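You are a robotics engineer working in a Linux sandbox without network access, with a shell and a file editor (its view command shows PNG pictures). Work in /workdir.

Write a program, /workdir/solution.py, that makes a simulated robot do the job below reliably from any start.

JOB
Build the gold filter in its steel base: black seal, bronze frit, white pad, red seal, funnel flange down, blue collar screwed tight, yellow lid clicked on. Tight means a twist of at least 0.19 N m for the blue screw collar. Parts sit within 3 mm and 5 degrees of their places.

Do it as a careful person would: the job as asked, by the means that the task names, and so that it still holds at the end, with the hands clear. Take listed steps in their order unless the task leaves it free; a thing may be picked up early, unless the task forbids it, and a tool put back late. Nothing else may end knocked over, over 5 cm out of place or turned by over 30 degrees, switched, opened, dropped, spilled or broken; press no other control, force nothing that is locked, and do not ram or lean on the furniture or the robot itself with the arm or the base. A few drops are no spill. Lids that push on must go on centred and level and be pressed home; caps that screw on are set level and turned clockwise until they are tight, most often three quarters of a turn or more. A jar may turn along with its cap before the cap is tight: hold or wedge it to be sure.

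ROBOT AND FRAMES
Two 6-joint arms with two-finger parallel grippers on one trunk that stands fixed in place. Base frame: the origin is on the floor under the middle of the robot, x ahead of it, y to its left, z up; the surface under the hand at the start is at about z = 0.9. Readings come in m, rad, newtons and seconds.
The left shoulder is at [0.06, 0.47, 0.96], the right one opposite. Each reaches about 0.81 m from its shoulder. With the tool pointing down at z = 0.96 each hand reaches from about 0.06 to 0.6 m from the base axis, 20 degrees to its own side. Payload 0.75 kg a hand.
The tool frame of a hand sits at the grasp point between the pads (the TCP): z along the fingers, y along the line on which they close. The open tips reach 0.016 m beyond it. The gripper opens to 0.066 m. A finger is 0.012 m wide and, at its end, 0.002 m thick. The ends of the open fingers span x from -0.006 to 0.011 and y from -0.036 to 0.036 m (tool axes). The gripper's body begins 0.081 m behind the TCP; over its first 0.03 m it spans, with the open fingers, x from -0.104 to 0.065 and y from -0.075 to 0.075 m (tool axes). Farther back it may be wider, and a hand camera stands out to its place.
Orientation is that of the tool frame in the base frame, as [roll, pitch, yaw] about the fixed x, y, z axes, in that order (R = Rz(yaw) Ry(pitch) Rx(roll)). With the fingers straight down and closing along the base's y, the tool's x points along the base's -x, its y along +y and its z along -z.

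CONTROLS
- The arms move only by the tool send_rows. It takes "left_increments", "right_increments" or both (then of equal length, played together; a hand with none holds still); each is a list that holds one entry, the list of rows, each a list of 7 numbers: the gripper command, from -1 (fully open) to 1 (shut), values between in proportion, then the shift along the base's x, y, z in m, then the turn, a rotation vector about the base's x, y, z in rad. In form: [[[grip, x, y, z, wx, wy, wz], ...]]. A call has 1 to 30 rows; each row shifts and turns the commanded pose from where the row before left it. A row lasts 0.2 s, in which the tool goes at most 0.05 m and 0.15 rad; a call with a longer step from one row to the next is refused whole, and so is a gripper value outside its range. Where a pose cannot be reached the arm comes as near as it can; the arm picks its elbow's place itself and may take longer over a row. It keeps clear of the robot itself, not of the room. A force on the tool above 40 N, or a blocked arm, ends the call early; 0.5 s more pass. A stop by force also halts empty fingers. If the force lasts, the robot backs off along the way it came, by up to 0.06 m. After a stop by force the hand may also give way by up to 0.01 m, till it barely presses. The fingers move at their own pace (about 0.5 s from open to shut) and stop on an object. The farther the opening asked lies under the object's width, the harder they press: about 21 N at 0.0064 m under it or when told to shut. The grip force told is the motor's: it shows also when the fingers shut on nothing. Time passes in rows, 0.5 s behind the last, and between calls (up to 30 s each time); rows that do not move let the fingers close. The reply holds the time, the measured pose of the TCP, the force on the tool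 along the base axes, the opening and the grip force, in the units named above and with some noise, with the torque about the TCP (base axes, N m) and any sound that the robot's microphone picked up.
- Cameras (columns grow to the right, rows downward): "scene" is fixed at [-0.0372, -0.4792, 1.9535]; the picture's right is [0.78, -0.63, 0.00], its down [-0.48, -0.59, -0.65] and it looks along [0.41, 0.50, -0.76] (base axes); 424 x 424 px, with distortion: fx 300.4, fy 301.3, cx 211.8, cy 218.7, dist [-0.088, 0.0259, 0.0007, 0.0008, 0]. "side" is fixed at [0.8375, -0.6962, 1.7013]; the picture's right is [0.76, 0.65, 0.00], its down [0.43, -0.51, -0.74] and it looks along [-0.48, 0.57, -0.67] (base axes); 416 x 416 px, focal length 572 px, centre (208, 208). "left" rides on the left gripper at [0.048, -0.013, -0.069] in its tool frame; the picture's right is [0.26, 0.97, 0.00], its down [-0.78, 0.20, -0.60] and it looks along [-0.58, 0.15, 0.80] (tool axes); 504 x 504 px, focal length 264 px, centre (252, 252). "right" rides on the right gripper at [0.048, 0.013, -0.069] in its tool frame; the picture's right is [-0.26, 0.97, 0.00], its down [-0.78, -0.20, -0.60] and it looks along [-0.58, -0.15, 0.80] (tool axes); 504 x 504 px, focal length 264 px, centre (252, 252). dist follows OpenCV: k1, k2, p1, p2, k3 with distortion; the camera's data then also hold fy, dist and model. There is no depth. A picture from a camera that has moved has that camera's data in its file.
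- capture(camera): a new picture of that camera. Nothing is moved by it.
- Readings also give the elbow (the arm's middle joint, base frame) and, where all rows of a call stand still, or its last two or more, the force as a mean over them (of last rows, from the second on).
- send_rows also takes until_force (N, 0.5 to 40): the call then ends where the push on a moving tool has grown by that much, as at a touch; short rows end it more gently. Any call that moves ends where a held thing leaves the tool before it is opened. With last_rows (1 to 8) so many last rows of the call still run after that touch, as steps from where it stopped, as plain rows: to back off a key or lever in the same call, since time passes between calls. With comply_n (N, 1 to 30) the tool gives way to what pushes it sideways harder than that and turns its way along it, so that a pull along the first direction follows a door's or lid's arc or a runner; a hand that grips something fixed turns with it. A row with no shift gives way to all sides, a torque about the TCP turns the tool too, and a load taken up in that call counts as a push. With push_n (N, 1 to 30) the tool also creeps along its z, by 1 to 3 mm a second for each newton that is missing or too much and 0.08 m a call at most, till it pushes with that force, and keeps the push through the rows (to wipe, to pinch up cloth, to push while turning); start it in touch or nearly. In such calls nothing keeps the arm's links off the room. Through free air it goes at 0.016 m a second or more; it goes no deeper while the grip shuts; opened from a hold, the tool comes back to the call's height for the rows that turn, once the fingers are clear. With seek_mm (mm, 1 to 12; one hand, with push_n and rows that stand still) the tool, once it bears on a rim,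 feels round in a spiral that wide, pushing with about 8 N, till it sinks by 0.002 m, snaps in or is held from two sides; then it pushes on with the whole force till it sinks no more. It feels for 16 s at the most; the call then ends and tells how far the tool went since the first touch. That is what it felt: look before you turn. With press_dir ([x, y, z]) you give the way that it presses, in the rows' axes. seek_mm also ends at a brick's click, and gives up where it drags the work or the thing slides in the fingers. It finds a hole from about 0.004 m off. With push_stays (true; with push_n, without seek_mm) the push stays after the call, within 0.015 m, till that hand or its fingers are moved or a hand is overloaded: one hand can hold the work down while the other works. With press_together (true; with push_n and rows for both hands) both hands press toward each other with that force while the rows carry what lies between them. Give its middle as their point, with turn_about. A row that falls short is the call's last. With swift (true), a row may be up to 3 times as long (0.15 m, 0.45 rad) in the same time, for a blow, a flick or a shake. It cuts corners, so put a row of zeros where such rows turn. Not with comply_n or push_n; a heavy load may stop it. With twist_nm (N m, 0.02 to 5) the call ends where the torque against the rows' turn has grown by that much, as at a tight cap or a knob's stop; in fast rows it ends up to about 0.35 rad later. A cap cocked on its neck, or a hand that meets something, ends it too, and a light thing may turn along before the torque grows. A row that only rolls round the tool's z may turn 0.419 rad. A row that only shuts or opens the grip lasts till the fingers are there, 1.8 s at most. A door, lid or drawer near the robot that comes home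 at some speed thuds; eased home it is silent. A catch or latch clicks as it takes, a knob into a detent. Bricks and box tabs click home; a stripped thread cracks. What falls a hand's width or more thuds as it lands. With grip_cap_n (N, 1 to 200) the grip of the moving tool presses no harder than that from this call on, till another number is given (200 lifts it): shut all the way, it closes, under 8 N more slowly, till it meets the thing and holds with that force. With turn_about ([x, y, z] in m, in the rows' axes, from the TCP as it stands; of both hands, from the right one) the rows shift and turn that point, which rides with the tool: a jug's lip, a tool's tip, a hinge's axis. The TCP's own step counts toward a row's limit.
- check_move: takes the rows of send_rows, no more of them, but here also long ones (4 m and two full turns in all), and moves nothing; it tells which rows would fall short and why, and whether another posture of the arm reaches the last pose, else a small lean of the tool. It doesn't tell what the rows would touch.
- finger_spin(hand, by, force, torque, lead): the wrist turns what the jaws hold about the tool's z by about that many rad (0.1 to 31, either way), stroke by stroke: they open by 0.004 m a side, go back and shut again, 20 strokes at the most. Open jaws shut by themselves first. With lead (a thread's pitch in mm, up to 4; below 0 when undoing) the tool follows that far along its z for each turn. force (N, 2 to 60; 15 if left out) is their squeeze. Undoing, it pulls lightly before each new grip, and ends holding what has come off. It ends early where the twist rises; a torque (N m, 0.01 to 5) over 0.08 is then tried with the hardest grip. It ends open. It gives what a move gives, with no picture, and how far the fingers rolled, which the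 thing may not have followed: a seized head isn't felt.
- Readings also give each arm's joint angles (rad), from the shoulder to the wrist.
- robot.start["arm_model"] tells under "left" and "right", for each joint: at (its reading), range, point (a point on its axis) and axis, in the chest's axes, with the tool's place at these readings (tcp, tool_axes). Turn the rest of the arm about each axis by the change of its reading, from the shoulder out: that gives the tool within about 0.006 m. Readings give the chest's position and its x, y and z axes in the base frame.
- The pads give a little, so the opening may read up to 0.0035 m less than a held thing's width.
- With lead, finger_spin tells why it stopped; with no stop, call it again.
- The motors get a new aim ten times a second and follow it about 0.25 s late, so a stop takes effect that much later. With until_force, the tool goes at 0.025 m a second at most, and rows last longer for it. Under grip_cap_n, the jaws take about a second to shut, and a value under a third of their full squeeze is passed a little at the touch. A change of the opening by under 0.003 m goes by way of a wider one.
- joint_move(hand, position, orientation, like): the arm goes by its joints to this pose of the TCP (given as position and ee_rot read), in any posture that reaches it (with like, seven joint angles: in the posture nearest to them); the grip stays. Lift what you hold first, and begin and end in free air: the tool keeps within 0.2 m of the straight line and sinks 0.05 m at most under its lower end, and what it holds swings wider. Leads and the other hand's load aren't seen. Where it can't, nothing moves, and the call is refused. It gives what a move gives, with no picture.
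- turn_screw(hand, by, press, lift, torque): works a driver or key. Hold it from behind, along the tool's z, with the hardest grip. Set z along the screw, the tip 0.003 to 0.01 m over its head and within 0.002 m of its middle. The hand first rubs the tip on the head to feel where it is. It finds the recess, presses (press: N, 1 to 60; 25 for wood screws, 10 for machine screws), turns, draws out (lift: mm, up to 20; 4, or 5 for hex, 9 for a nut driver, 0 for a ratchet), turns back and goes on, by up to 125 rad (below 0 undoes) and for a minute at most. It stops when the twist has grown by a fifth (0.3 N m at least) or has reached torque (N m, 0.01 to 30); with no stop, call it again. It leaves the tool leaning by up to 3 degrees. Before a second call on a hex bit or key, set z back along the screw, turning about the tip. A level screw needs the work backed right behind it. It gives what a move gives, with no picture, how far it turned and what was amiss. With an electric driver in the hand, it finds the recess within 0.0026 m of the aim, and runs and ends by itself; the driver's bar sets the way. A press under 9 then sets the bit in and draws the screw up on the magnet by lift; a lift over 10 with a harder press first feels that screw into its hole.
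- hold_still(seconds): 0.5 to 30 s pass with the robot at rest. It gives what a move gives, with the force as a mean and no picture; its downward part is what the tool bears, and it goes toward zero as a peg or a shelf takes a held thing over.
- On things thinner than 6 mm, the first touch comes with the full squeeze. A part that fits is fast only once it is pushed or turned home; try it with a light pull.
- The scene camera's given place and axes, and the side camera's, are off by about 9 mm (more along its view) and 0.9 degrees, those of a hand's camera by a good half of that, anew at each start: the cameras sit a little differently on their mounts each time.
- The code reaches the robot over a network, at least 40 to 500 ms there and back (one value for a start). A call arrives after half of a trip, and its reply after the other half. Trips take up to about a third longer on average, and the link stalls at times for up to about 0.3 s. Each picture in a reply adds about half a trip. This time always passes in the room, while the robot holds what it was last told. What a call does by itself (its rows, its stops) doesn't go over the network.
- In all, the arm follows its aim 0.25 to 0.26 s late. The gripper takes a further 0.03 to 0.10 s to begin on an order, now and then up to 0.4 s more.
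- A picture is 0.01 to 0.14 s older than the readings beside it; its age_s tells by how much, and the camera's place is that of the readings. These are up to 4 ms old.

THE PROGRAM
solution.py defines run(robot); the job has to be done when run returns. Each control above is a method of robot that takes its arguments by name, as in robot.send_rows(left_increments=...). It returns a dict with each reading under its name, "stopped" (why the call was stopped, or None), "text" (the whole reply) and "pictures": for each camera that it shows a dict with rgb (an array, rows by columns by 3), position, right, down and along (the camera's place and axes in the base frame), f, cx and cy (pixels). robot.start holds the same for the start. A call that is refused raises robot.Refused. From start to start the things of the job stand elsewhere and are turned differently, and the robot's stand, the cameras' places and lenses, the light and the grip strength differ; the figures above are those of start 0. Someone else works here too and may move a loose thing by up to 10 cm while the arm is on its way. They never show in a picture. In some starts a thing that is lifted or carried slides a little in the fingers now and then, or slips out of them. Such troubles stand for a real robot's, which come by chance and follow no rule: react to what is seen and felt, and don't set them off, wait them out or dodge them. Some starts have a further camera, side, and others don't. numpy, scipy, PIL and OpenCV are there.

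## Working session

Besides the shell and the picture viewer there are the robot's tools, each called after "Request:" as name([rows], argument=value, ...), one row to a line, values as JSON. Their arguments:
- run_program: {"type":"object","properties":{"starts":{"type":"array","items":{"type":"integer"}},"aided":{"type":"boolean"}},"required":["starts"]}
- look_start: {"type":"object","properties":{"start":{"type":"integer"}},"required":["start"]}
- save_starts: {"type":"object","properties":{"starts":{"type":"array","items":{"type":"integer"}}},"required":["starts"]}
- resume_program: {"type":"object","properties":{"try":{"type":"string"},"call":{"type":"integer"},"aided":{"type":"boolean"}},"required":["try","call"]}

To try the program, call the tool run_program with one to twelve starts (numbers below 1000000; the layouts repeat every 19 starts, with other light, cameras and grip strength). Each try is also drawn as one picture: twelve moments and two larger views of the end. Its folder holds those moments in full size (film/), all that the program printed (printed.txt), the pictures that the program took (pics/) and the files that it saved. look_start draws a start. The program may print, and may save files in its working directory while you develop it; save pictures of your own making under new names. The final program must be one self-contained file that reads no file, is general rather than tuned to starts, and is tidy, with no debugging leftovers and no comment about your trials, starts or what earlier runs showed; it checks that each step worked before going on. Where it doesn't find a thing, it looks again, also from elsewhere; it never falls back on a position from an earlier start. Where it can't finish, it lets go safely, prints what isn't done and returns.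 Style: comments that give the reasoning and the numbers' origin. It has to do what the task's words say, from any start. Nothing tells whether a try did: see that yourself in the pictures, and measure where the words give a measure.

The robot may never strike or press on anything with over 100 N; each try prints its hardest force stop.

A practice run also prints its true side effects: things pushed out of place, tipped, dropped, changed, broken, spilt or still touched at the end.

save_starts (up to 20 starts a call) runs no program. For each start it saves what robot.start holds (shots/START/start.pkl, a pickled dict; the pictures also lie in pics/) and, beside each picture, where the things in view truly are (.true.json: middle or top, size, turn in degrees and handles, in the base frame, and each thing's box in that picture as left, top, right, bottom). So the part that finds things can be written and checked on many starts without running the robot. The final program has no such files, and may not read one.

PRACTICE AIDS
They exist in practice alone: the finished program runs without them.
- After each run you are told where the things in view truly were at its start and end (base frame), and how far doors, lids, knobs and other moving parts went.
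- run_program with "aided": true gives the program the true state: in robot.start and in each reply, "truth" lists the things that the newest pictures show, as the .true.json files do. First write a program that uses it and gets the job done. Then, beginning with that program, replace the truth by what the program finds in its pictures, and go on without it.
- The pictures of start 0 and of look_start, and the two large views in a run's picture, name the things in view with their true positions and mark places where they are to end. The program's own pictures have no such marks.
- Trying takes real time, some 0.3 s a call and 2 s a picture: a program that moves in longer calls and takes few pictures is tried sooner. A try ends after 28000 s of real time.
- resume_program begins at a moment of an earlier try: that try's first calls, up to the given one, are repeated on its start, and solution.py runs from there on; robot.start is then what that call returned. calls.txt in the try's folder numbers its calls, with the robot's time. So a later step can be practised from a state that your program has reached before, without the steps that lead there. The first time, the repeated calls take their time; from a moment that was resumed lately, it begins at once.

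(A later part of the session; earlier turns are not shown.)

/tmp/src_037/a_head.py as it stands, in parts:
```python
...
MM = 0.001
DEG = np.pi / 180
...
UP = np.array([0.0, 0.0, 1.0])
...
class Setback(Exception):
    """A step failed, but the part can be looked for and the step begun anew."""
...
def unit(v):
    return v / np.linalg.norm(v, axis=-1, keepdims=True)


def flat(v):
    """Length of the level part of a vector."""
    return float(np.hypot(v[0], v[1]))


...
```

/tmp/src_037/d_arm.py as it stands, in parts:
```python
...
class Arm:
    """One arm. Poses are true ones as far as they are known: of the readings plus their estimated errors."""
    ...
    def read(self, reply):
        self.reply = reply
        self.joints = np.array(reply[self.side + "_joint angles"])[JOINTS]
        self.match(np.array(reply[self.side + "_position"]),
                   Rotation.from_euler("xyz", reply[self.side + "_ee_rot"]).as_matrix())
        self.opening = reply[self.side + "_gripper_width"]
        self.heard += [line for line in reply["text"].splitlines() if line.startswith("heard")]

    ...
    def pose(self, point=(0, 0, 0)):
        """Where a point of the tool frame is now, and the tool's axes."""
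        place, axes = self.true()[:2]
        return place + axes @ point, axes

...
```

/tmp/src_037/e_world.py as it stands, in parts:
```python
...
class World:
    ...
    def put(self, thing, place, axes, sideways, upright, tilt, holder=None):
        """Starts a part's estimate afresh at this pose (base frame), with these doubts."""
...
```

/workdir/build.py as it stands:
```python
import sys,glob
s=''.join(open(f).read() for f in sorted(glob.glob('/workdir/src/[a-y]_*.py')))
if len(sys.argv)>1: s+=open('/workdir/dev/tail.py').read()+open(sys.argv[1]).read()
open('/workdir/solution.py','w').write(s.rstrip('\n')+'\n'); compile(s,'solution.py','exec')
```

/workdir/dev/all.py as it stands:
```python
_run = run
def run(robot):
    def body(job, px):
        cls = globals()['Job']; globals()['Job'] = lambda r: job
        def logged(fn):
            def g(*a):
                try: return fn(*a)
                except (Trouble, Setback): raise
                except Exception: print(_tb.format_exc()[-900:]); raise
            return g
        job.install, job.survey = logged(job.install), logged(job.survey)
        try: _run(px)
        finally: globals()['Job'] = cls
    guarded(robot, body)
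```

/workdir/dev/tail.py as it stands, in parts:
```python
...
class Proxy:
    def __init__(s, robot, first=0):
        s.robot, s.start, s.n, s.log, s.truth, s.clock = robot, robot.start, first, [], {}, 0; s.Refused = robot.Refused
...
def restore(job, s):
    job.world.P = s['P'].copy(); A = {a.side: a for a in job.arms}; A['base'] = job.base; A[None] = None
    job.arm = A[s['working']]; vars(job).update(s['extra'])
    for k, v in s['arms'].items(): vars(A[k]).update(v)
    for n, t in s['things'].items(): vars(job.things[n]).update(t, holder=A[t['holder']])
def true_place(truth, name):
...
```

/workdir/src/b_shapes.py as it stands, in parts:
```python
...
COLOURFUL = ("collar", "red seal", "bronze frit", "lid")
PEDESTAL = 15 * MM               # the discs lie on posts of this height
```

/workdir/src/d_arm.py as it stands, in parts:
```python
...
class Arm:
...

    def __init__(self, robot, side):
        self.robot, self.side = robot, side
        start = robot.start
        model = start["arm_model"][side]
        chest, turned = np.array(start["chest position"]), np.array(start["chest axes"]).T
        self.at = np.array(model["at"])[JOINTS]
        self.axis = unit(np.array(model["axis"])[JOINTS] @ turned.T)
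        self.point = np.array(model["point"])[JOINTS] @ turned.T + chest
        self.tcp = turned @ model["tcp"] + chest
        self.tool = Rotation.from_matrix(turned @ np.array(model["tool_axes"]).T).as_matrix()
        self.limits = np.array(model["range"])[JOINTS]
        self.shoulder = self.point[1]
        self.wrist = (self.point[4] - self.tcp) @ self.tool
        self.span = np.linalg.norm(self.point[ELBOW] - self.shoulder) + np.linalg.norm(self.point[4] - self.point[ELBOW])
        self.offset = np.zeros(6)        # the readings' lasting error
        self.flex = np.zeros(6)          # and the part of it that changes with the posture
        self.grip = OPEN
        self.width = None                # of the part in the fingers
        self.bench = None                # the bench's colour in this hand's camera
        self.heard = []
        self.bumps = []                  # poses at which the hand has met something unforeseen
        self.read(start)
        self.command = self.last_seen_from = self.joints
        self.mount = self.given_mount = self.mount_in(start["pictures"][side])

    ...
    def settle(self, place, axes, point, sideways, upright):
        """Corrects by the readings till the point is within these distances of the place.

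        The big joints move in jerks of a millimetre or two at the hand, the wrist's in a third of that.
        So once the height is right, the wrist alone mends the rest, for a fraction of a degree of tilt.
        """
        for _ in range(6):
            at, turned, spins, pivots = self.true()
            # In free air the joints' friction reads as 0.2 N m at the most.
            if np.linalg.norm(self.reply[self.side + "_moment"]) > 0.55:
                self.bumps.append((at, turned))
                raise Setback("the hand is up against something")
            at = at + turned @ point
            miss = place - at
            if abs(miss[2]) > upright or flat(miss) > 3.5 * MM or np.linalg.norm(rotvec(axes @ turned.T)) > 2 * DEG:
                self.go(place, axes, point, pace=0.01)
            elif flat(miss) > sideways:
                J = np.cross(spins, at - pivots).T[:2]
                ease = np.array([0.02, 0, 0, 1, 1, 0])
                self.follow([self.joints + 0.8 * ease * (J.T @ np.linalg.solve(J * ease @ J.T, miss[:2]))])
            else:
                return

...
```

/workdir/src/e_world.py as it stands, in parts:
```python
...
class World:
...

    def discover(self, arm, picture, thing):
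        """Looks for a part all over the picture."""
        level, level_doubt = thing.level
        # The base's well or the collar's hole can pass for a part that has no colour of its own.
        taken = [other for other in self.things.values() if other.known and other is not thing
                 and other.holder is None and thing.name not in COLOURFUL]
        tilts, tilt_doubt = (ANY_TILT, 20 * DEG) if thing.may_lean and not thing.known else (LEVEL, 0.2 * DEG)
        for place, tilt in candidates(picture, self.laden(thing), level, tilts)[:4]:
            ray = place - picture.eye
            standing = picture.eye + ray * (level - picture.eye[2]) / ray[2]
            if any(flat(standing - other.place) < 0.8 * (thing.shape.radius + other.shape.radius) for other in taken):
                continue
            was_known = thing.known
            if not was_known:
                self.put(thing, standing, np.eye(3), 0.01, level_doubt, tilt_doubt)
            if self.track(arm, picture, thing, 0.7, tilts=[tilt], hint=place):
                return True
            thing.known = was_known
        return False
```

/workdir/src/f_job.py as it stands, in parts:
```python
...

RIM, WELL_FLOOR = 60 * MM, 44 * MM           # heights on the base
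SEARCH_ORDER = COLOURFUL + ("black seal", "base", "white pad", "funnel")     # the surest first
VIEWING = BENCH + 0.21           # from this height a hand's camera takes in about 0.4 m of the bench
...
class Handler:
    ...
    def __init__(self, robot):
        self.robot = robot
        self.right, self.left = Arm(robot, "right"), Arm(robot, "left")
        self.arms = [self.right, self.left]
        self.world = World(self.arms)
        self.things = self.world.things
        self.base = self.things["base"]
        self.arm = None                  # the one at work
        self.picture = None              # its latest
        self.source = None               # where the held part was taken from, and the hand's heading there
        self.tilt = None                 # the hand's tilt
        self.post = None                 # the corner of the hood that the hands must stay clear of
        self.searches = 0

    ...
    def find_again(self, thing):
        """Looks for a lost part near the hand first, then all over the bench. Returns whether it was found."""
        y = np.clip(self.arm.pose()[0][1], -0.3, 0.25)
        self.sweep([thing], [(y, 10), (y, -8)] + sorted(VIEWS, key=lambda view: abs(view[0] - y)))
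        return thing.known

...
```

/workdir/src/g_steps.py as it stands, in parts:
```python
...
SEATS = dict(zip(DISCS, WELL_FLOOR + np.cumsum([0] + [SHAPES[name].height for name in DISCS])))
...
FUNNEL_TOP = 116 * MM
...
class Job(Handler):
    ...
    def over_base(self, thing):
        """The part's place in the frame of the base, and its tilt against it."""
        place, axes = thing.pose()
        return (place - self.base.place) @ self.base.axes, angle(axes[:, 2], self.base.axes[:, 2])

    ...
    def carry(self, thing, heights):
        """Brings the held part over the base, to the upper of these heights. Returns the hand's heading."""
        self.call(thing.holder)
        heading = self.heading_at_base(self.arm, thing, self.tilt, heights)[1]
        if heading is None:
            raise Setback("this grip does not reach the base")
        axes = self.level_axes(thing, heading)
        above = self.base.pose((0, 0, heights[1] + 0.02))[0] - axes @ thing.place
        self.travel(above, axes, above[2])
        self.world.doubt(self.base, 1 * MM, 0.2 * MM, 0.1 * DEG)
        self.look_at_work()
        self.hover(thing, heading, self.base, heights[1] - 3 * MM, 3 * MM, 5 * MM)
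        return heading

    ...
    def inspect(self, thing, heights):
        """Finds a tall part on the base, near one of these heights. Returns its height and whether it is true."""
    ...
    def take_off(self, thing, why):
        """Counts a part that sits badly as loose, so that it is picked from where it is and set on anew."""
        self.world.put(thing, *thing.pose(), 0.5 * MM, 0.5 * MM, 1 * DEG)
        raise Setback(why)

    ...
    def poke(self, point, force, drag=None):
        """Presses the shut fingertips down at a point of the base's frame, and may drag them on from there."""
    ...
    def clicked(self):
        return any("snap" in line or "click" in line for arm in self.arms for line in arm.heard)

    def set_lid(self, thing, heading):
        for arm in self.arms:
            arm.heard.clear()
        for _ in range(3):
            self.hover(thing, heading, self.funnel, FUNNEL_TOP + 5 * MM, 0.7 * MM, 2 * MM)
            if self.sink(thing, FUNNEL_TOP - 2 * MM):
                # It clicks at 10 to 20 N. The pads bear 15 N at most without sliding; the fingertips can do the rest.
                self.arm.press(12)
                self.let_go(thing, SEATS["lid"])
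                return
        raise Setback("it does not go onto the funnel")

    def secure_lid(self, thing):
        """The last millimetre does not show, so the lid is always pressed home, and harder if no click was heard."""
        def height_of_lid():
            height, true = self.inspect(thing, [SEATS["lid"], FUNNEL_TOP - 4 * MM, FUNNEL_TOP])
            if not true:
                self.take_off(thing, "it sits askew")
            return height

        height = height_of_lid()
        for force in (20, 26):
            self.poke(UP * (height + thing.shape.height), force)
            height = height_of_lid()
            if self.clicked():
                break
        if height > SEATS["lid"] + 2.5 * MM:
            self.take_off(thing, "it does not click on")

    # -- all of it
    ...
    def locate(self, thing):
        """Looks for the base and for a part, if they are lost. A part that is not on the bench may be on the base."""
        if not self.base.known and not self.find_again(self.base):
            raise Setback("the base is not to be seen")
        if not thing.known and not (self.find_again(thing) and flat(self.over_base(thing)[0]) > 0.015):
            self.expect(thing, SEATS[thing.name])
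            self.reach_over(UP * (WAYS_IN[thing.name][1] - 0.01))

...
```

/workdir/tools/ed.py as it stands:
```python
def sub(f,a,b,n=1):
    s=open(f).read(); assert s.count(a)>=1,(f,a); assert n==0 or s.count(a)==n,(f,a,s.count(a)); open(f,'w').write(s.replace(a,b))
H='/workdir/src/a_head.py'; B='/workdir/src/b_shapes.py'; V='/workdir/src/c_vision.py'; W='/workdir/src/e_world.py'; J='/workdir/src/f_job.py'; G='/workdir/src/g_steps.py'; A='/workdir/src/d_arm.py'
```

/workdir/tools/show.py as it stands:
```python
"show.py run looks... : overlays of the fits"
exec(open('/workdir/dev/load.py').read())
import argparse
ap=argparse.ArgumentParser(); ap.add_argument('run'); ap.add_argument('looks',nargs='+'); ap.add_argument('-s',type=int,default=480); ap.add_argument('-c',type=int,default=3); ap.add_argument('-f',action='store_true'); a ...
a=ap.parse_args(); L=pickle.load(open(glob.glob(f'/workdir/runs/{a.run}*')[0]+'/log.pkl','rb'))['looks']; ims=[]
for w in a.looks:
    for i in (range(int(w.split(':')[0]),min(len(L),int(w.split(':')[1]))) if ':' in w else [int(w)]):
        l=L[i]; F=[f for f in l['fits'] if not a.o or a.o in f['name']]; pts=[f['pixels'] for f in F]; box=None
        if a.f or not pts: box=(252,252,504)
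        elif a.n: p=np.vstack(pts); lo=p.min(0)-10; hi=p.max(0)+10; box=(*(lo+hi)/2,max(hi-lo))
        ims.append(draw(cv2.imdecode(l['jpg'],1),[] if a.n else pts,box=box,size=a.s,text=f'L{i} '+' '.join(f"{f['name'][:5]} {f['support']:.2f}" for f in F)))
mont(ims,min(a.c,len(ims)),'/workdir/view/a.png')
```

View /workdir/view/a.png

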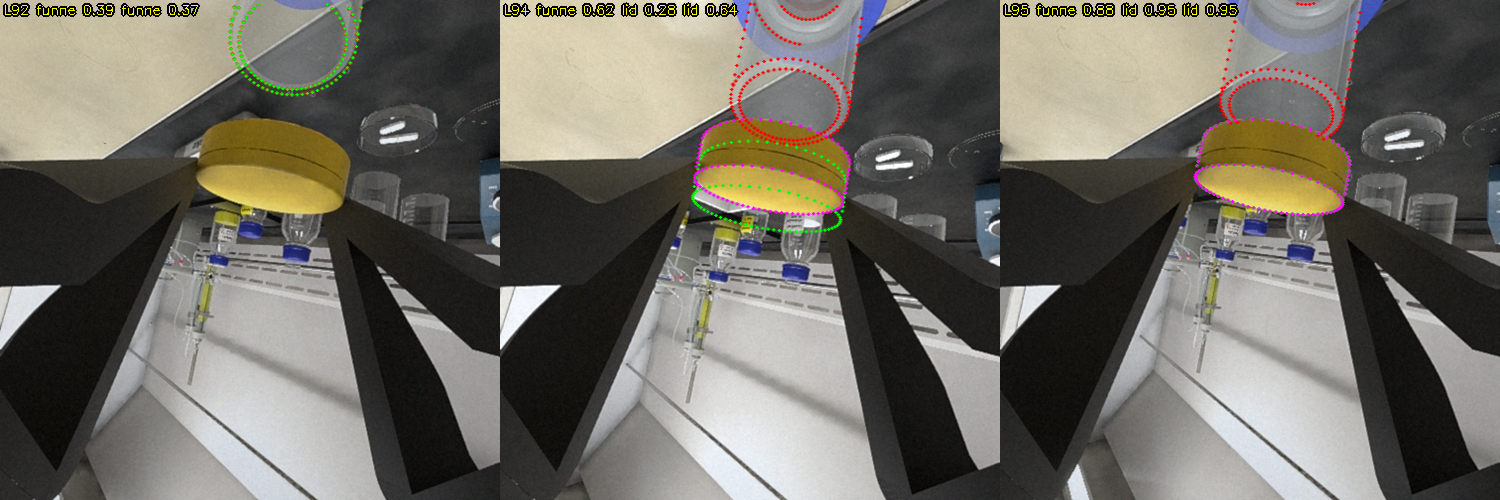

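```bash
cd /workdir; cp -r src /tmp/src_039; python - <<'E'
exec(open('/workdir/tools/ed.py').read())
sub(A,'''        for _ in range(6):
            at, turned, spins, pivots = self.true()
            # In free air the joints' friction reads as 0.2 N m at the most.
            if np.linalg.norm(self.reply[self.side + "_moment"]) > 0.55:
''','''        for corrected in range(6):
            at, turned, spins, pivots = self.true()
            # In free air the joints' friction reads as 0.2 N m at the most. An overshoot ends with the first correction.
            if corrected and np.linalg.norm(self.reply[self.side + "_moment"]) > 0.55:
''')
sub(G,'''        """The last millimetre does not show, so the lid is always pressed home, and harder if no click was heard."""
        def height_of_lid():
            height, true = self.inspect(thing, [SEATS["lid"], FUNNEL_TOP - 4 * MM, FUNNEL_TOP])
            if not true:
                self.take_off(thing, "it sits askew")
            return height

        height = height_of_lid()
        for force in (20, 26):
            self.poke(UP * (height + thing.shape.height), force)
            height = height_of_lid()
            if self.clicked():
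                break
        if height > SEATS["lid"] + 2.5 * MM:
            self.take_off(thing, "it does not click on")
''','''        """The last millimetre does not show, so the lid is always pressed home, and harder if no click is heard."""
        heights = [SEATS["lid"], FUNNEL_TOP - 4 * MM, FUNNEL_TOP]
        height = self.inspect(thing, heights)[0]
        for force in (20, 26):
            if flat(self.over_base(thing)[0]) > 4 * MM and not self.clicked():
                break
            self.poke(UP * (height + thing.shape.height), force)
            height = self.inspect(thing, heights)[0]
            if self.clicked():
                return
        # With one side caught on the funnel's rim it stands 4 mm high; that shows better from above than its tilt.
        if height > SEATS["lid"] + 2.5 * MM:
            self.take_off(thing, "it does not click on")
''')
sub(G,'''        above = self.base.pose((0, 0, heights[1] + 0.02))[0] - axes @ thing.place
''','''        # A tilted hand's camera looks ahead, so the hand stops short at first to have the base in view.
        above = self.base.pose((0, 0, heights[1] + 0.02))[0] - axes @ thing.place - axes[:, 2] * (0.07, 0.07, 0)
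''')
sub(G,'''        self.world.put(thing, *thing.pose(), 0.5 * MM, 0.5 * MM, 1 * DEG)
        raise Setback(why)''','''        self.world.put(thing, *thing.pose(), 1 * MM, 2 * MM, 4 * DEG)
        raise Setback(why)''')
sub(G,'''        if not thing.known and not (self.find_again(thing) and flat(self.over_base(thing)[0]) > 0.015):
''','''        if not thing.known and not self.find_again(thing):
''')
sub(W,'''    def discover(self, arm, picture, thing):
        """Looks for a part all over the picture."""
''','''    def in_line_with_work(self, eye, point):
        """Whether what is seen at this point may lie in the well or on the parts that stand in it."""
        if not self.base.known:
            return False
        top = max([RIM] + [thing.place[2] + thing.shape.height for thing in self.things.values() if thing.holder is self.base])
        axis = np.array([self.base.pose((0, 0, z))[0] for z in np.linspace(WELL_FLOOR, top, 8)])
        return np.linalg.norm(np.cross(axis - eye, unit(point - eye)), axis=1).min() < 0.02

    def discover(self, arm, picture, thing):
        """Looks for a loose part all over the picture."""
''')
sub(W,'''            ray = place - picture.eye
            standing =''','''            if thing is not self.base and self.in_line_with_work(picture.eye, place + UP * thing.shape.height / 2):
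                continue
            ray = place - picture.eye
            standing =''')
sub(J,'''RIM, WELL_FLOOR = 60 * MM, 44 * MM           # heights on the base
''','')
sub(B,'''PEDESTAL = 15 * MM               # the discs lie on posts of this height
''','''PEDESTAL = 15 * MM               # the discs lie on posts of this height
RIM, WELL_FLOOR = 60 * MM, 44 * MM           # heights on the base
''')
E
grep -n "clicked" src/*.py
```

```text
src/g_steps.py:347:    def clicked(self):
src/g_steps.py:367:            if flat(self.over_base(thing)[0]) > 4 * MM and not self.clicked():
src/g_steps.py:371:            if self.clicked():
```

```bash
cd /workdir; python - <<'E'
exec(open('/workdir/tools/ed.py').read())
sub(G,'''            if flat(self.over_base(thing)[0]) > 4 * MM and not self.clicked():
                break
''','''            if flat(self.over_base(thing)[0]) > 4 * MM and not self.clicked():
                self.take_off(thing, "it lies off the funnel's middle")
''')
sub(G,'''        return any("snap" in line or "click" in line for arm in self.arms for line in arm.heard)
''','''        """Whether the lid was last heard to click on rather than to pop off."""
        heard = " ".join(self.heard)
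        return max(heard.rfind("snap"), heard.rfind("click")) > heard.rfind("pop")
''')
sub(G,'''        for arm in self.arms:
            arm.heard.clear()
''','''        self.heard.clear()
''')
sub(A,'''    def __init__(self, robot, side):
        self.robot, self.side = robot, side
''','''    def __init__(self, robot, side, heard):
        self.robot, self.side, self.heard = robot, side, heard
''')
sub(A,'''        self.heard = []
''','')
sub(J,'''        self.right, self.left = Arm(robot, "right"), Arm(robot, "left")
''','''        self.heard = []                  # the microphone's reports
        self.right, self.left = Arm(robot, "right", self.heard), Arm(robot, "left", self.heard)
''')
sub('/workdir/dev/tail.py','''    for n, t in s['things'].items()''','''    job.left.heard = job.right.heard = job.heard
    for n, t in s['things'].items()''')
E
grep -n "Arm(" dev/*.py tools/*.py | head; python build.py dev/all.py
```

```text
(no output)
```

Request:
run_program(starts=[70,71,75,76,77,78,79,80], aided=true)

```text
start 70: the program ran to its end; ended at 648 s after 403 calls; force stops 0; side effects: none; picture: runs/040_start70/film.png
truly, at the start (base frame, m): steel filter base middle [0.451, -0.103, 0.93], turned 156.0 degrees; black seal middle [0.281, 0.071, 0.916], turned -105.0 degrees; bronze frit middle [0.35, 0.053, 0.917], turned -105.0 degrees; white filter pad middle [0.3, 0.141, 0.916], turned -105.0 degrees; red seal middle [0.369, 0.122, 0.916], turned -105.0 degrees; clear filter funnel middle [0.298, -0.07, 0.93], turned 96.0 degrees; blue screw collar middle [0.407, -0.326, 0.91], turned 178.0 degrees; yellow funnel lid middle [0.472, 0.029, 0.906], turned -74.0 degrees; hood light switch middle [0.459, 0.25, 1.3],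 turned to 14.0 degrees (shut -14.0, open 14.0); disc rest middle [0.325, 0.097, 0.907], turned -105.0 degrees; waste bottle cap middle [0.665, 0.015, 1.064], turned -90.0 degrees; memory module middle [0.612, -0.345, 0.905], turned -85.0 degrees; waste bottle middle [0.665, 0.015, 0.986], turned -90.0 degrees; short stir bar middle [0.674, -0.135, 0.908], turned -82.0 degrees
truly, at the end (base frame, m): steel filter base middle [0.452, -0.102, 0.93], turned 155.0 degrees; black seal middle [0.458, -0.092, 0.945], turned -129.0 degrees; bronze frit middle [0.458, -0.092, 0.949], turned -124.0 degrees; white filter pad middle [0.458, -0.093, 0.952], turned -131.0 degrees; red seal middle [0.458, -0.092, 0.955], turned -123.0 degrees; clear filter funnel middle [0.458, -0.092, 0.986], turned 79.0 degrees; blue screw collar middle [0.457, -0.092, 0.96], turned -163.0 degrees; yellow funnel lid middle [0.458, -0.092, 1.014], turned -83.0 degrees; hood light switch middle [0.459, 0.25, 1.3], turned to 14.0 degrees (shut -14.0, open 14.0); disc rest middle [0.325, 0.097, 0.907], turned -105.0 degrees
truly, parts that move: hood light switch turns from -14 (shut) to 14 (open) degrees: 14 at the start, 14 to 14 on the way, 14 at the end; left waste cupboard door turns from 0 (shut) to 108 (open) degrees: 0 at the start, 0 to 0 on the way, 0 at the end
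collar: turned by 731 degrees, twist 0.51 N m
lid: it is not where it was; trying again
cpu 33

start 71: the program ran to its end; ended at 539 s after 352 calls; force stops 0; side effects: none; picture: runs/040_start71/film.png
truly, at the start (base frame, m): steel filter base middle [0.377, -0.102, 0.93], turned 14.0 degrees; black seal middle [0.346, 0.041, 0.916], turned -97.0 degrees; bronze frit middle [0.418, 0.032, 0.917], turned -97.0 degrees; white filter pad middle [0.355, 0.113, 0.916], turned -97.0 degrees; red seal middle [0.427, 0.103, 0.916], turned -97.0 degrees; clear filter funnel middle [0.304, -0.321, 0.93], turned -153.0 degrees; blue screw collar middle [0.313, -0.233, 0.91], turned -104.0 degrees; yellow funnel lid middle [0.498, -0.24, 0.906], turned 41.0 degrees; disc rest middle [0.386, 0.072, 0.907], turned -97.0 degrees; hood light switch middle [0.459, 0.25, 1.3], turned to 14.0 degrees (shut -14.0, open 14.0); waste bottle cap middle [0.665, 0.015, 1.064], turned -90.0 degrees; waste bottle middle [0.665, 0.015, 0.986], turned -90.0 degrees; memory module middle [0.612, -0.345, 0.905], turned -85.0 degrees; wash bottle middle [0.676, 0.125, 1.005], turned -30.0 degrees; intake tray middle [0.645, -0.35, 0.916], turned -86.0 degrees; short stir bar middle [0.674, -0.135, 0.908], turned -82.0 degrees
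truly, at the end (base frame, m): steel filter base middle [0.381, -0.101, 0.93], turned 13.0 degrees; black seal middle [0.384, -0.112, 0.945], turned -108.0 degrees; bronze frit middle [0.384, -0.112, 0.949], turned -105.0 degrees; white filter pad middle [0.384, -0.111, 0.952], turned -113.0 degrees; red seal middle [0.384, -0.112, 0.955], turned -108.0 degrees; clear filter funnel middle [0.384, -0.112, 0.986], turned -136.0 degrees; blue screw collar middle [0.383, -0.112, 0.96], turned -93.0 degrees; yellow funnel lid middle [0.384, -0.112, 1.014], turned 60.0 degrees; hood light switch middle [0.459, 0.25, 1.3], turned to 14.0 degrees (shut -14.0, open 14.0); disc rest middle [0.386, 0.072, 0.907], turned -97.0 degrees; memory module middle [0.612, -0.345, 0.905], turned -85.0 degrees
truly, parts that move: hood light switch turns from -14 (shut) to 14 (open) degrees: 14 at the start, 14 to 14 on the way, 14 at the end
SLID collar call 208 [ 1.1 -0.1 -0.2] 7
collar: turned by 730 degrees, twist 0.55 N m
cpu 22

start 75: the program ran to its end; ended at 554 s after 376 calls; force stops 0; side effects: none; picture: runs/040_start75/film.png
truly, at the start (base frame, m): steel filter base middle [0.325, 0.042, 0.93], turned -70.0 degrees; black seal middle [0.363, 0.192, 0.916], turned -65.0 degrees; bronze frit middle [0.428, 0.222, 0.917], turned -65.0 degrees; white filter pad middle [0.332, 0.257, 0.916], turned -65.0 degrees; red seal middle [0.397, 0.287, 0.916], turned -65.0 degrees; clear filter funnel middle [0.27, -0.134, 0.93], turned -29.0 degrees; blue screw collar middle [0.393, -0.237, 0.91], turned 149.0 degrees; yellow funnel lid middle [0.455, -0.001, 0.906], turned 67.0 degrees; disc rest middle [0.38, 0.239, 0.907], turned -65.0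 degrees; waste bottle cap middle [0.665, 0.165, 1.064], turned -90.0 degrees; waste bottle middle [0.665, 0.165, 0.986], turned -90.0 degrees; wash bottle middle [0.676, 0.275, 1.005], turned -30.0 degrees; memory module middle [0.612, -0.195, 0.905], turned -85.0 degrees; short stir bar middle [0.674, 0.015, 0.908], turned -82.0 degrees
truly, at the end (base frame, m): steel filter base middle [0.325, 0.043, 0.93], turned -74.0 degrees; red seal middle [0.315, 0.04, 0.955], turned -102.0 degrees; clear filter funnel middle [0.315, 0.039, 0.986], turned -28.0 degrees; blue screw collar middle [0.315, 0.04, 0.96], turned 174.0 degrees; yellow funnel lid middle [0.315, 0.039, 1.014], turned 57.0 degrees; disc rest middle [0.38, 0.239, 0.907], turned -65.0 degrees; clear head cover middle [0.33, -0.75, 0.97], turned -90.0 degrees
truly, parts that move: left waste cupboard door turns from 0 (shut) to 108 (open) degrees: 0 at the start, 0 to 0 on the way, 0 at the end; right waste cupboard door turns from 0 (shut) to 108 (open) degrees: 0 at the start, 0 to 0 on the way, 0 at the end
collar: turned by 724 degrees, twist 0.60 N m
cpu 22

start 76: the program ran to its end; ended at 614 s after 396 calls; force stops 0; side effects: none; picture: runs/040_start76/film.png
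truly, at the start (base frame, m): steel filter base middle [0.48, -0.163, 0.93], turned -7.0 degrees; black seal middle [0.383, 0.021, 0.916], turned -67.0 degrees; bronze frit middle [0.449, 0.049, 0.917], turned -67.0 degrees; white filter pad middle [0.355, 0.087, 0.916], turned -67.0 degrees; red seal middle [0.421, 0.116, 0.916], turned -67.0 degrees; clear filter funnel middle [0.442, -0.316, 0.93], turned 70.0 degrees; blue screw collar middle [0.274, -0.292, 0.91], turned 30.0 degrees; yellow funnel lid middle [0.334, -0.125, 0.906], turned 96.0 degrees; disc rest middle [0.402, 0.068, 0.907], turned -67.0 degrees; hood light switch middle [0.459, 0.25, 1.3], turned to 14.0 degrees (shut -14.0, open 14.0); waste bottle cap middle [0.665, 0.015, 1.064], turned -90.0 degrees; waste bottle middle [0.665, 0.015, 0.986], turned -90.0 degrees; memory module middle [0.612, -0.345, 0.905], turned -85.0 degrees; wash bottle middle [0.676, 0.124, 1.005], turned -30.0 degrees; intake tray middle [0.645, -0.35, 0.916], turned -86.0 degrees; memory module middle [0.646, -0.352, 0.905], turned -87.0 degrees
truly, at the end (base frame, m): steel filter base middle [0.483, -0.163, 0.93], turned -9.0 degrees; black seal middle [0.481, -0.175, 0.945], turned -90.0 degrees; bronze frit middle [0.482, -0.174, 0.949], turned -86.0 degrees; white filter pad middle [0.482, -0.174, 0.952], turned -97.0 degrees; red seal middle [0.481, -0.175, 0.955], turned -92.0 degrees; clear filter funnel middle [0.481, -0.174, 0.986], turned 83.0 degrees; blue screw collar middle [0.481, -0.174, 0.96], turned 21.0 degrees; yellow funnel lid middle [0.481, -0.174, 1.014], turned 80.0 degrees; hood light switch middle [0.459, 0.25, 1.3], turned to 14.0 degrees (shut -14.0, open 14.0); disc rest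 middle [0.402, 0.068, 0.907], turned -67.0 degrees; memory module middle [0.612, -0.345, 0.905], turned -85.0 degrees
truly, parts that move: hood light switch turns from -14 (shut) to 14 (open) degrees: 14 at the start, 14 to 14 on the way, 14 at the end; left waste cupboard door turns from 0 (shut) to 108 (open) degrees: 0 at the start, 0 to 0 on the way, 0 at the end; right waste cupboard door turns from 0 (shut) to 108 (open) degrees: 0 at the start, 0 to 0 on the way, 0 at the end
SLID collar call 214 [-1.3 -0.1 -0.2] 9
collar: turned by 720 degrees, twist 0.56 N m
SLID lid call 379 [ 1.2 -0.1 -0.2] 11
cpu 20

start 77: the program ran to its end; ended at 572 s after 373 calls; force stops 0; side effects: none; picture: runs/040_start77/film.png
truly, at the start (base frame, m): steel filter base middle [0.325, 0.036, 0.93], turned -91.0 degrees; black seal middle [0.284, 0.18, 0.916], turned -111.0 degrees; bronze frit middle [0.352, 0.154, 0.917], turned -111.0 degrees; white filter pad middle [0.31, 0.247, 0.916], turned -111.0 degrees; red seal middle [0.378, 0.222, 0.916], turned -111.0 degrees; clear filter funnel middle [0.357, -0.274, 0.93], turned -127.0 degrees; blue screw collar middle [0.466, -0.169, 0.91], turned -150.0 degrees; yellow funnel lid middle [0.3, -0.06, 0.906], turned -180.0 degrees; disc rest middle [0.331, 0.201, 0.907], turned -111.0 degrees; hood light switch middle [0.459, 0.35, 1.3], turned to 14.0 degrees (shut -14.0, open 14.0); waste bottle cap middle [0.665, 0.115, 1.064], turned -90.0 degrees; waste bottle middle [0.665, 0.115, 0.986], turned -90.0 degrees; wash bottle middle [0.676, 0.224, 1.005], turned -30.0 degrees; memory module middle [0.612, -0.245, 0.905], turned -85.0 degrees
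truly, at the end (base frame, m): steel filter base middle [0.325, 0.039, 0.93], turned -95.0 degrees; black seal middle [0.314, 0.039, 0.945], turned -114.0 degrees; bronze frit middle [0.314, 0.039, 0.949], turned -112.0 degrees; white filter pad middle [0.314, 0.04, 0.952], turned -137.0 degrees; red seal middle [0.314, 0.039, 0.955], turned -155.0 degrees; clear filter funnel middle [0.314, 0.04, 0.986], turned -103.0 degrees; blue screw collar middle [0.314, 0.039, 0.96], turned -135.0 degrees; yellow funnel lid middle [0.314, 0.04, 1.014], turned -176.0 degrees; hood light switch middle [0.459, 0.35, 1.3], turned to 14.0 degrees (shut -14.0, open 14.0); disc rest middle [0.331, 0.201, 0.907], turned -111.0 degrees
truly, parts that move: hood light switch turns from -14 (shut) to 14 (open) degrees: 14 at the start, 14 to 14 on the way, 14 at the end; left waste cupboard door turns from 0 (shut) to 108 (open) degrees: 0 at the start, 0 to 0 on the way, 0 at the end
SLID funnel call 149 [ 1.5  0.1 -6.6] 0
collar: turned by 735 degrees, twist 0.65 N m
cpu 22

start 78: the program ran to its end; ended at 550 s after 383 calls; force stops 0; side effects: none; picture: runs/040_start78/film.png
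truly, at the start (base frame, m): steel filter base middle [0.381, -0.097, 0.93], turned -24.0 degrees; black seal middle [0.385, 0.032, 0.916], turned -61.0 degrees; bronze frit middle [0.449, 0.066, 0.917], turned -61.0 degrees; white filter pad middle [0.351, 0.095, 0.916], turned -61.0 degrees; red seal middle [0.414, 0.129, 0.916], turned -61.0 degrees; clear filter funnel middle [0.323, -0.241, 0.93], turned 52.0 degrees; blue screw collar middle [0.31, -0.329, 0.91], turned 149.0 degrees; yellow funnel lid middle [0.471, -0.231, 0.906], turned 138.0 degrees; disc rest middle [0.4, 0.08, 0.907], turned -61.0 degrees; hood light switch middle [0.459, 0.25, 1.3], turned to 14.0 degrees (shut -14.0, open 14.0); waste bottle cap middle [0.665, 0.015, 1.064], turned -90.0 degrees; waste bottle middle [0.665, 0.015, 0.986], turned -90.0 degrees; memory module middle [0.612, -0.345, 0.905], turned -85.0 degrees; wash bottle middle [0.676, 0.125, 1.005], turned -30.0 degrees; intake tray middle [0.645, -0.35, 0.916], turned -86.0 degrees; short stir bar middle [0.674, -0.135, 0.908], turned -82.0 degrees
truly, at the end (base frame, m): steel filter base middle [0.383, -0.097, 0.93], turned -29.0 degrees; black seal middle [0.378, -0.106, 0.945], turned -74.0 degrees; white filter pad middle [0.377, -0.106, 0.952], turned -82.0 degrees; red seal middle [0.377, -0.106, 0.955], turned -100.0 degrees; clear filter funnel middle [0.378, -0.106, 0.986], turned 53.0 degrees; blue screw collar middle [0.377, -0.106, 0.96], turned 162.0 degrees; yellow funnel lid middle [0.378, -0.106, 1.014], turned 155.0 degrees; hood light switch middle [0.459, 0.25, 1.3], turned to 14.0 degrees (shut -14.0, open 14.0); disc rest middle [0.4, 0.08, 0.907], turned -61.0 degrees; memory module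 middle [0.612, -0.345, 0.905], turned -85.0 degrees
truly, parts that move: hood light switch turns from -14 (shut) to 14 (open) degrees: 14 at the start, 14 to 14 on the way, 14 at the end; left waste cupboard door turns from 0 (shut) to 108 (open) degrees: 0 at the start, 0 to 0 on the way, 0 at the end; right waste cupboard door turns from 0 (shut) to 108 (open) degrees: 0 at the start, 0 to 0 on the way, 0 at the end
red seal: the base is not where it was; trying again
SLID collar call 194 [-1.   0.2 -0.5] 9
collar: turned by 724 degrees, twist 0.58 N m
cpu 23

start 79: the program ran to its end; ended at 626 s after 390 calls; force stops 0; side effects: none; picture: runs/040_start79/film.png
truly, at the start (base frame, m): steel filter base middle [0.363, -0.023, 0.93], turned -86.0 degrees; black seal middle [0.363, 0.081, 0.916], turned -80.0 degrees; bronze frit middle [0.434, 0.093, 0.917], turned -80.0 degrees; white filter pad middle [0.351, 0.152, 0.916], turned -80.0 degrees; red seal middle [0.422, 0.164, 0.916], turned -80.0 degrees; clear filter funnel middle [0.482, -0.066, 0.93], turned 169.0 degrees; blue screw collar middle [0.382, -0.23, 0.91], turned -92.0 degrees; yellow funnel lid middle [0.461, -0.144, 0.906], turned -65.0 degrees; disc rest middle [0.392, 0.122, 0.907], turned -80.0 degrees; hood light switch middle [0.509, 0.3, 1.3], turned to 14.0 degrees (shut -14.0, open 14.0); waste bottle cap middle [0.715, 0.065, 1.064], turned -90.0 degrees
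truly, at the end (base frame, m): steel filter base middle [0.364, -0.027, 0.93], turned -95.0 degrees; bronze frit middle [0.353, -0.025, 0.949], turned -104.0 degrees; white filter pad middle [0.353, -0.025, 0.952], turned -104.0 degrees; red seal middle [0.353, -0.025, 0.955], turned -117.0 degrees; clear filter funnel middle [0.353, -0.025, 0.986], turned 170.0 degrees; blue screw collar middle [0.353, -0.026, 0.96], turned -81.0 degrees; yellow funnel lid middle [0.353, -0.025, 1.014], turned -46.0 degrees; hood light switch middle [0.509, 0.3, 1.3], turned to 14.0 degrees (shut -14.0, open 14.0); disc rest middle [0.392, 0.122, 0.907], turned -80.0 degrees
truly, parts that move: hood light switch turns from -14 (shut) to 14 (open) degrees: 14 at the start, 14 to 14 on the way, 14 at the end; left waste cupboard door turns from 0 (shut) to 108 (open) degrees: 0 at the start, 0 to 0 on the way, 0 at the end
collar: turned by 725 degrees, twist 0.64 N m
cpu 23

start 80: the program ran to its end; ended at 618 s after 406 calls; force stops 0; side effects: none; picture: runs/040_start80/film.png
truly, at the start (base frame, m): steel filter base middle [0.501, -0.079, 0.93], turned -48.0 degrees; black seal middle [0.399, 0.18, 0.916], turned -108.0 degrees; bronze frit middle [0.467, 0.158, 0.917], turned -108.0 degrees; white filter pad middle [0.421, 0.249, 0.916], turned -108.0 degrees; red seal middle [0.489, 0.227, 0.916], turned -108.0 degrees; clear filter funnel middle [0.557, -0.222, 0.93], turned 102.0 degrees; blue screw collar middle [0.429, -0.223, 0.91], turned -125.0 degrees; yellow funnel lid middle [0.397, 0.055, 0.906], turned -82.0 degrees; disc rest middle [0.444, 0.204, 0.907], turned -108.0 degrees
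truly, at the end (base frame, m): steel filter base middle [0.499, -0.081, 0.93], turned -53.0 degrees; bronze frit middle [0.49, -0.088, 0.949], turned -158.0 degrees; white filter pad middle [0.491, -0.088, 0.952], turned -135.0 degrees; red seal middle [0.491, -0.088, 0.955], turned -138.0 degrees; clear filter funnel middle [0.49, -0.088, 0.986], turned 114.0 degrees; blue screw collar middle [0.49, -0.088, 0.96], turned -125.0 degrees; yellow funnel lid middle [0.49, -0.088, 1.014], turned -98.0 degrees; disc rest middle [0.444, 0.203, 0.907], turned -108.0 degrees
truly, parts that move: left waste cupboard door turns from 0 (shut) to 108 (open) degrees: 0 at the start, 0 to 0 on the way, 0 at the end
SLID funnel call 147 [2.  0.1 3.8] 0
collar: turned by 715 degrees, twist 0.59 N m
cpu 19
```

```bash
cd /workdir; grep -B8 -A10 "not where it was" runs/040_start70/detail.txt | cut -c1-170; echo; grep -B8 -A14 "not where it was" runs/040_start78/detail.txt | cut -c1-170
```

```text
MARK 'lid' call 334 t 539.3 {}
PLAN lid left tilt 48 heading -46
   [335] send_rows r 4  p [0.4423, -0.1132, 1.0456] F [1.6, 1.3, -2.0] Mz -0.03 w 0.0659
   [336] send_rows r 13  p [0.2373, -0.3888, 1.1514] F [1.6, 0.5, 2.6] Mz 0.0 w 0.0659
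   [337] send_rows l 19  p [0.4589, 0.0193, 0.9735] F [0.2, 0.4, 1.6] Mz 0.0 w 0.0659
  [338] L84 l lid         view 0.69 sup 0.62 surp 3.3 [ 1.8 12.6  4.7] [ 0.2 -1. ]  TRUE [0.472, 0.029, 0.906] yaw -74.0 tilt 0
   [339] send_rows l 3  p [0.4589, 0.0301, 0.9392] F [1.0, -1.4, 1.4] Mz -0.03 w 0.0659
  [340] L85 l lid         view 1.00 sup 0.22 surp 0.6 [ 0.   0.1 -0.7] [ 0.2 -0. ]  TRUE [0.472, 0.029, 0.906] yaw -74.0 tilt 0
lid: it is not where it was; trying again
MARK 'recover lid' call 340 t 551.3 {}
   [341] send_rows l 1  p [0.4586, 0.0304, 0.9382] F [0.8, 0.1, 1.1] Mz 0.02 w 0.0659
   [342] send_rows l 7  p [0.4628, 0.0292, 1.0636] F [0.3, -1.3, -2.7] Mz -0.02 w 0.0659
   [343] send_rows l 11  p [0.3191, 0.0392, 1.1229] F [-2.4, 4.9, -3.4] Mz -0.03 w 0.0659
  [344] L86 l lid         view 1.00 sup 0.96 surp 0.7 [ 4.8  0.3 -5.6] [ 0.4 -1.1]  TRUE [0.472, 0.029, 0.906] yaw -74.0 tilt 0
  [344] L86 l base        view 0.39 sup 0.68 surp 0.8 [-3.7  0.9  0.3] [-0.   0.2]  TRUE [0.452, -0.102, 0.93] yaw 155.0 tilt 0
PLAN lid left tilt 48 heading -46
   [345] send_rows l 14  p [0.4605, 0.0262, 0.9743] F [0.3, -0.8, 1.8] Mz -0.01 w 0.0659
PLAN lid left tilt 48 heading -46
   [347] send_rows l 2  p [0.4621, 0.0276, 0.9745] F [0.8, -0.6, -2.7] Mz -0.01 w 0.0659

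   [109] send_rows l 1 {'grip_cap_n': 8} p [0.418, 0.1436, 0.927] F [-0.2, 1.5, 0.6] Mz -0.02 w 0.0365
   [110] send_rows l 5  p [0.4173, 0.1435, 0.949] F [0.2, -0.9, -3.2] Mz -0.03 w 0.0365
  [111] L37 l red seal    view 1.00 sup 0.87 surp 1.1 [-0.   0.3  1. ] [-0.7  0.9] over [ 38.7 237.5  36.9] 0.5 TRUE [ 38. 237.  37.] tilt 1
  [111] L37 l red seal    view 1.00 sup 0.88 surp 0.4 [-0.1  0.3  1. ] [-0.7  0.9] over [ 38.7 237.5  36.9] 0.5 TRUE [ 38. 237.  37.] tilt 1
MARK 'carry red seal' call 111 t 152.2 {}
   [112] send_rows l 13  p [0.3644, -0.0667, 1.0151] F [-3.8, 6.3, -1.9] Mz 0.0 w 0.0365
  [113] L38 l base        view 0.97 sup 0.57 surp 1.8 [-4.8 -1.   0.7] [-0.5 -0.3]  TRUE [0.381, -0.097, 0.93] yaw -24.0 tilt 0
  [113] L38 l base        view 0.96 sup 0.60 surp 1.4 [-4.8 -1.   0.9] [-0.6 -0.4]  TRUE [0.381, -0.097, 0.93] yaw -24.0 tilt 0
red seal: the base is not where it was; trying again
MARK 'recover red seal' call 113 t 155.7 {}
   [114] send_rows l 18  p [0.2334, 0.3726, 1.1538] F [-0.9, -0.8, -2.7] Mz -0.01 w 0.0365
   [115] send_rows r 12  p [0.3344, -0.0758, 1.1067] F [-3.4, -6.1, -3.2] Mz 0.02 w 0.0659
  [116] L39 r collar      view 0.00 sup 0.00 surp 0.0 [0. 0. 0.] [0. 0.]  TRUE [0.31, -0.329, 0.91] yaw 149.0 tilt 0
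  [116] L39 r lid         view 0.42 sup 1.00 surp 0.7 [ 2.6 -0.   0. ] [ 0.  -0.2]  TRUE [0.471, -0.231, 0.906] yaw 138.0 tilt 0
  [116] L39 r base        view 1.00 sup 0.86 surp 1.1 [1.3 0.4 0.3] [ 0.3 -0.7]  TRUE [0.381, -0.097, 0.93] yaw -24.0 tilt 0
  [116] L39 r funnel      view 1.00 sup 0.87 surp 1.3 [-1.2  0.6  0.1] [-0.1  0.4]  TRUE [0.323, -0.241, 0.93] yaw 52.0 tilt 0
MARK 'carry red seal+' call 116 t 163.2 {}
   [117] send_rows r 12  p [0.2472, -0.377, 1.1476] F [2.5, 1.0, 2.1] Mz -0.03 w 0.0659
   [118] send_rows l 19  p [0.3667, -0.0628, 1.0031] F [-3.1, 6.1, -0.8] Mz -0.03 w 0.0365
  [119] L40 l base        view 0.85 sup 0.63 surp 2.0 [-5.5 -0.5  3.9] [-0.6 -0.4]  TRUE [0.381, -0.097, 0.93] yaw -24.0 tilt 0
  [119] L40 l red seal    view 1.00 sup 0.94 surp 0.5 [-0.   0.1  0.1] [ 0.1 -0.1] over [-11.8  32.9  89. ] 1.7 TRUE [-14.  32.  87.] tilt 1
  [119] L40 l red seal    view 1.00 sup 0.96 surp 0.1 [-0.1  0.2  0.2] [ 0.1 -0.1] over [-11.8  32.9  89. ] 1.7 TRUE [-14.  32.  87.] tilt 1
   [120] send_rows l 5  p [0.38, -0.0951, 0.9846] F [-4.4, 7.5, -2.7] Mz 0.01 w 0.0365
```

```bash
cd /workdir; python tools/show.py 040_start70 84 85 -s 500 -f; cp view/a.png view/b.png; python tools/show.py 040_start78 38 40 41 -s 500 -o base; grep " base  " runs/040_start78/detail.txt | cut -c1-100 | head -40
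```

```text
  [4] L1 r base        view 1.00 sup 0.93 surp 0.5 [0.  0.1 0.2] [ 0.1 -0. ]  TRUE [0.381, -0.097, 0
  [8] L2 l base        view 0.87 sup 0.69 surp 2.7 [ 4.3 -1.8 10.1] [-2.2  0.5]  TRUE [0.381, -0.097
  [8] L3 l base        view 0.41 sup 0.89 surp 2.5 [ 1.1 -0.6  1.6] [-0.2  0.2]  TRUE [0.381, -0.097
  [24] L9 r base        view 0.87 sup 0.94 surp 0.6 [ 0.4  0.4 -1.1] [0.1 0.2]  TRUE [0.381, -0.097,
  [26] L10 r base        view 0.82 sup 0.92 surp 1.2 [0.1 0.6 0.1] [ 0.  -0.2]  TRUE [0.381, -0.097,
  [28] L11 r base        view 0.69 sup 0.92 surp 0.9 [-0.3 -0.  -0.4] [-0.  -0.1]  TRUE [0.381, -0.0
  [31] L12 r base        view 0.92 sup 0.89 surp 1.0 [ 0.3 -0.4  0.6] [-0.1 -0.1]  TRUE [0.381, -0.0
  [43] L17 r base        view 0.94 sup 0.93 surp 0.8 [-0.4 -0.3 -2.1] [0.1 0.4]  TRUE [0.381, -0.097
  [45] L18 r base        view 0.73 sup 0.89 surp 0.7 [0.2 0.8 0.7] [ 0.1 -0. ]  TRUE [0.381, -0.097,
  [48] L19 r base        view 0.60 sup 0.85 surp 1.0 [-0.4 -0.1  0.1] [-0.1 -0. ]  TRUE [0.381, -0.0
  [53] L20 r base        view 0.62 sup 0.87 surp 1.0 [-0.  -0.2  0.2] [-0.  0.]  TRUE [0.381, -0.097
  [56] L21 r base        view 0.82 sup 0.93 surp 0.8 [ 0.2 -0.2 -0.9] [-0.  0.]  TRUE [0.381, -0.097
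  [77] L28 r base        view 0.84 sup 0.93 surp 0.5 [-0.5 -0.5 -1.5] [0.  0.2]  TRUE [0.381, -0.097
  [79] L29 r base        view 0.70 sup 0.83 surp 1.0 [0.3 0.5 0.5] [-0.1 -0.2]  TRUE [0.381, -0.097,
  [86] L30 r base        view 0.61 sup 0.89 surp 0.6 [-0.1 -0.   0.1] [-0.1 -0.1]  TRUE [0.381, -0.0
  [89] L31 r base        view 0.86 sup 0.96 surp 1.1 [-0.5 -0.7  0.3] [-0.1 -0. ]  TRUE [0.381, -0.0
  [113] L38 l base        view 0.97 sup 0.57 surp 1.8 [-4.8 -1.   0.7] [-0.5 -0.3]  TRUE [0.381, -0.
  [113] L38 l base        view 0.96 sup 0.60 surp 1.4 [-4.8 -1.   0.9] [-0.6 -0.4]  TRUE [0.381, -0.
  [116] L39 r base        view 1.00 sup 0.86 surp 1.1 [1.3 0.4 0.3] [ 0.3 -0.7]  TRUE [0.381, -0.097
  [119] L40 l base        view 0.85 sup 0.63 surp 2.0 [-5.5 -0.5  3.9] [-0.6 -0.4]  TRUE [0.381, -0.
  [124] L41 l base        view 0.86 sup 0.87 surp 4.3 [-1.5  1.   1.9] [0.4 1.2]  TRUE [0.381, -0.09
  [126] L42 l base        view 0.83 sup 0.83 surp 1.8 [-0.5 -0.   0.1] [0.  0.4]  TRUE [0.381, -0.09
  [129] L43 l base        view 0.93 sup 0.84 surp 1.3 [ 0.6  0.4 -0.3] [0.1 0.2]  TRUE [0.381, -0.09
  [146] L49 r base        view 0.65 sup 0.93 surp 0.8 [ 0.2 -0.   0.1] [-0.2  0.1]  TRUE [0.381, -0.
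  [149] L50 r base        view 0.60 sup 0.88 surp 0.5 [-0.2 -0.   0.4] [-0.1  0. ]  TRUE [0.381, -0.
  [156] L51 r base        view 0.44 sup 0.90 surp 1.2 [-0.2  0.   0.1] [-0.2 -0.1]  TRUE [0.381, -0.
  [159] L52 r base        view 0.57 sup 0.83 surp 1.2 [-0.1  0.2  0.1] [-0.2  0.1]  TRUE [0.381, -0.
  [161] L53 r base        view 0.57 sup 0.88 surp 0.9 [ 0.4 -0.1  0.1] [ 0. -0.]  TRUE [0.381, -0.09
  [163] L54 r base        view 0.58 sup 0.91 surp 0.5 [-0.2  0.   0.1] [-0.  0.]  TRUE [0.381, -0.09
  [167] L55 r base        view 1.00 sup 0.97 surp 0.7 [-0.2 -0.2 -0.6] [-0.1  0.2]  TRUE [0.381, -0.
  [179] L60 r base        view 0.87 sup 0.78 surp 0.3 [-0.2 -0.7 -0.3] [-0.   0.1]  TRUE [0.381, -0.
  [182] L61 r base        view 0.84 sup 0.86 surp 0.5 [-0.1  0.1 -0.1] [ 0.1 -0.1]  TRUE [0.381, -0.
  [185] L62 r base        view 0.90 sup 0.92 surp 0.4 [ 0.  -0.  -0.3] [ 0. -0.]  TRUE [0.381, -0.09
  [192] L63 r base        view 0.85 sup 0.89 surp 0.8 [ 0.2  0.2 -0.2] [-0.1 -0.1]  TRUE [0.381, -0.
  [194] L64 r base        view 0.74 sup 0.79 surp 0.7 [ 0.  -0.2  0.2] [-0.1  0. ]  TRUE [0.381, -0.
  [201] L65 r base        view 0.51 sup 0.87 surp 0.2 [-0.   0.1 -0.1] [-0. -0.]  TRUE [0.381, -0.09
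  [205] L66 r base        view 0.57 sup 0.87 surp 0.8 [0.1 0.2 0.2] [ 0.  -0.1]  TRUE [0.381, -0.097
  [207] L67 r base        view 0.40 sup 0.95 surp 0.6 [ 0.  -0.3  0.3] [-0.1 -0.1]  TRUE [0.381, -0.
  [213] L68 r base        view 0.32 sup 0.97 surp 1.2 [0.  0.2 1.1] [ 0.1 -0.1]  TRUE [0.381, -0.097
  [216] L69 r base        view 1.00 sup 0.98 surp 0.1 [-0.1 -0.  -0.2] [-0.1  0. ]  TRUE [0.381, -0.
```

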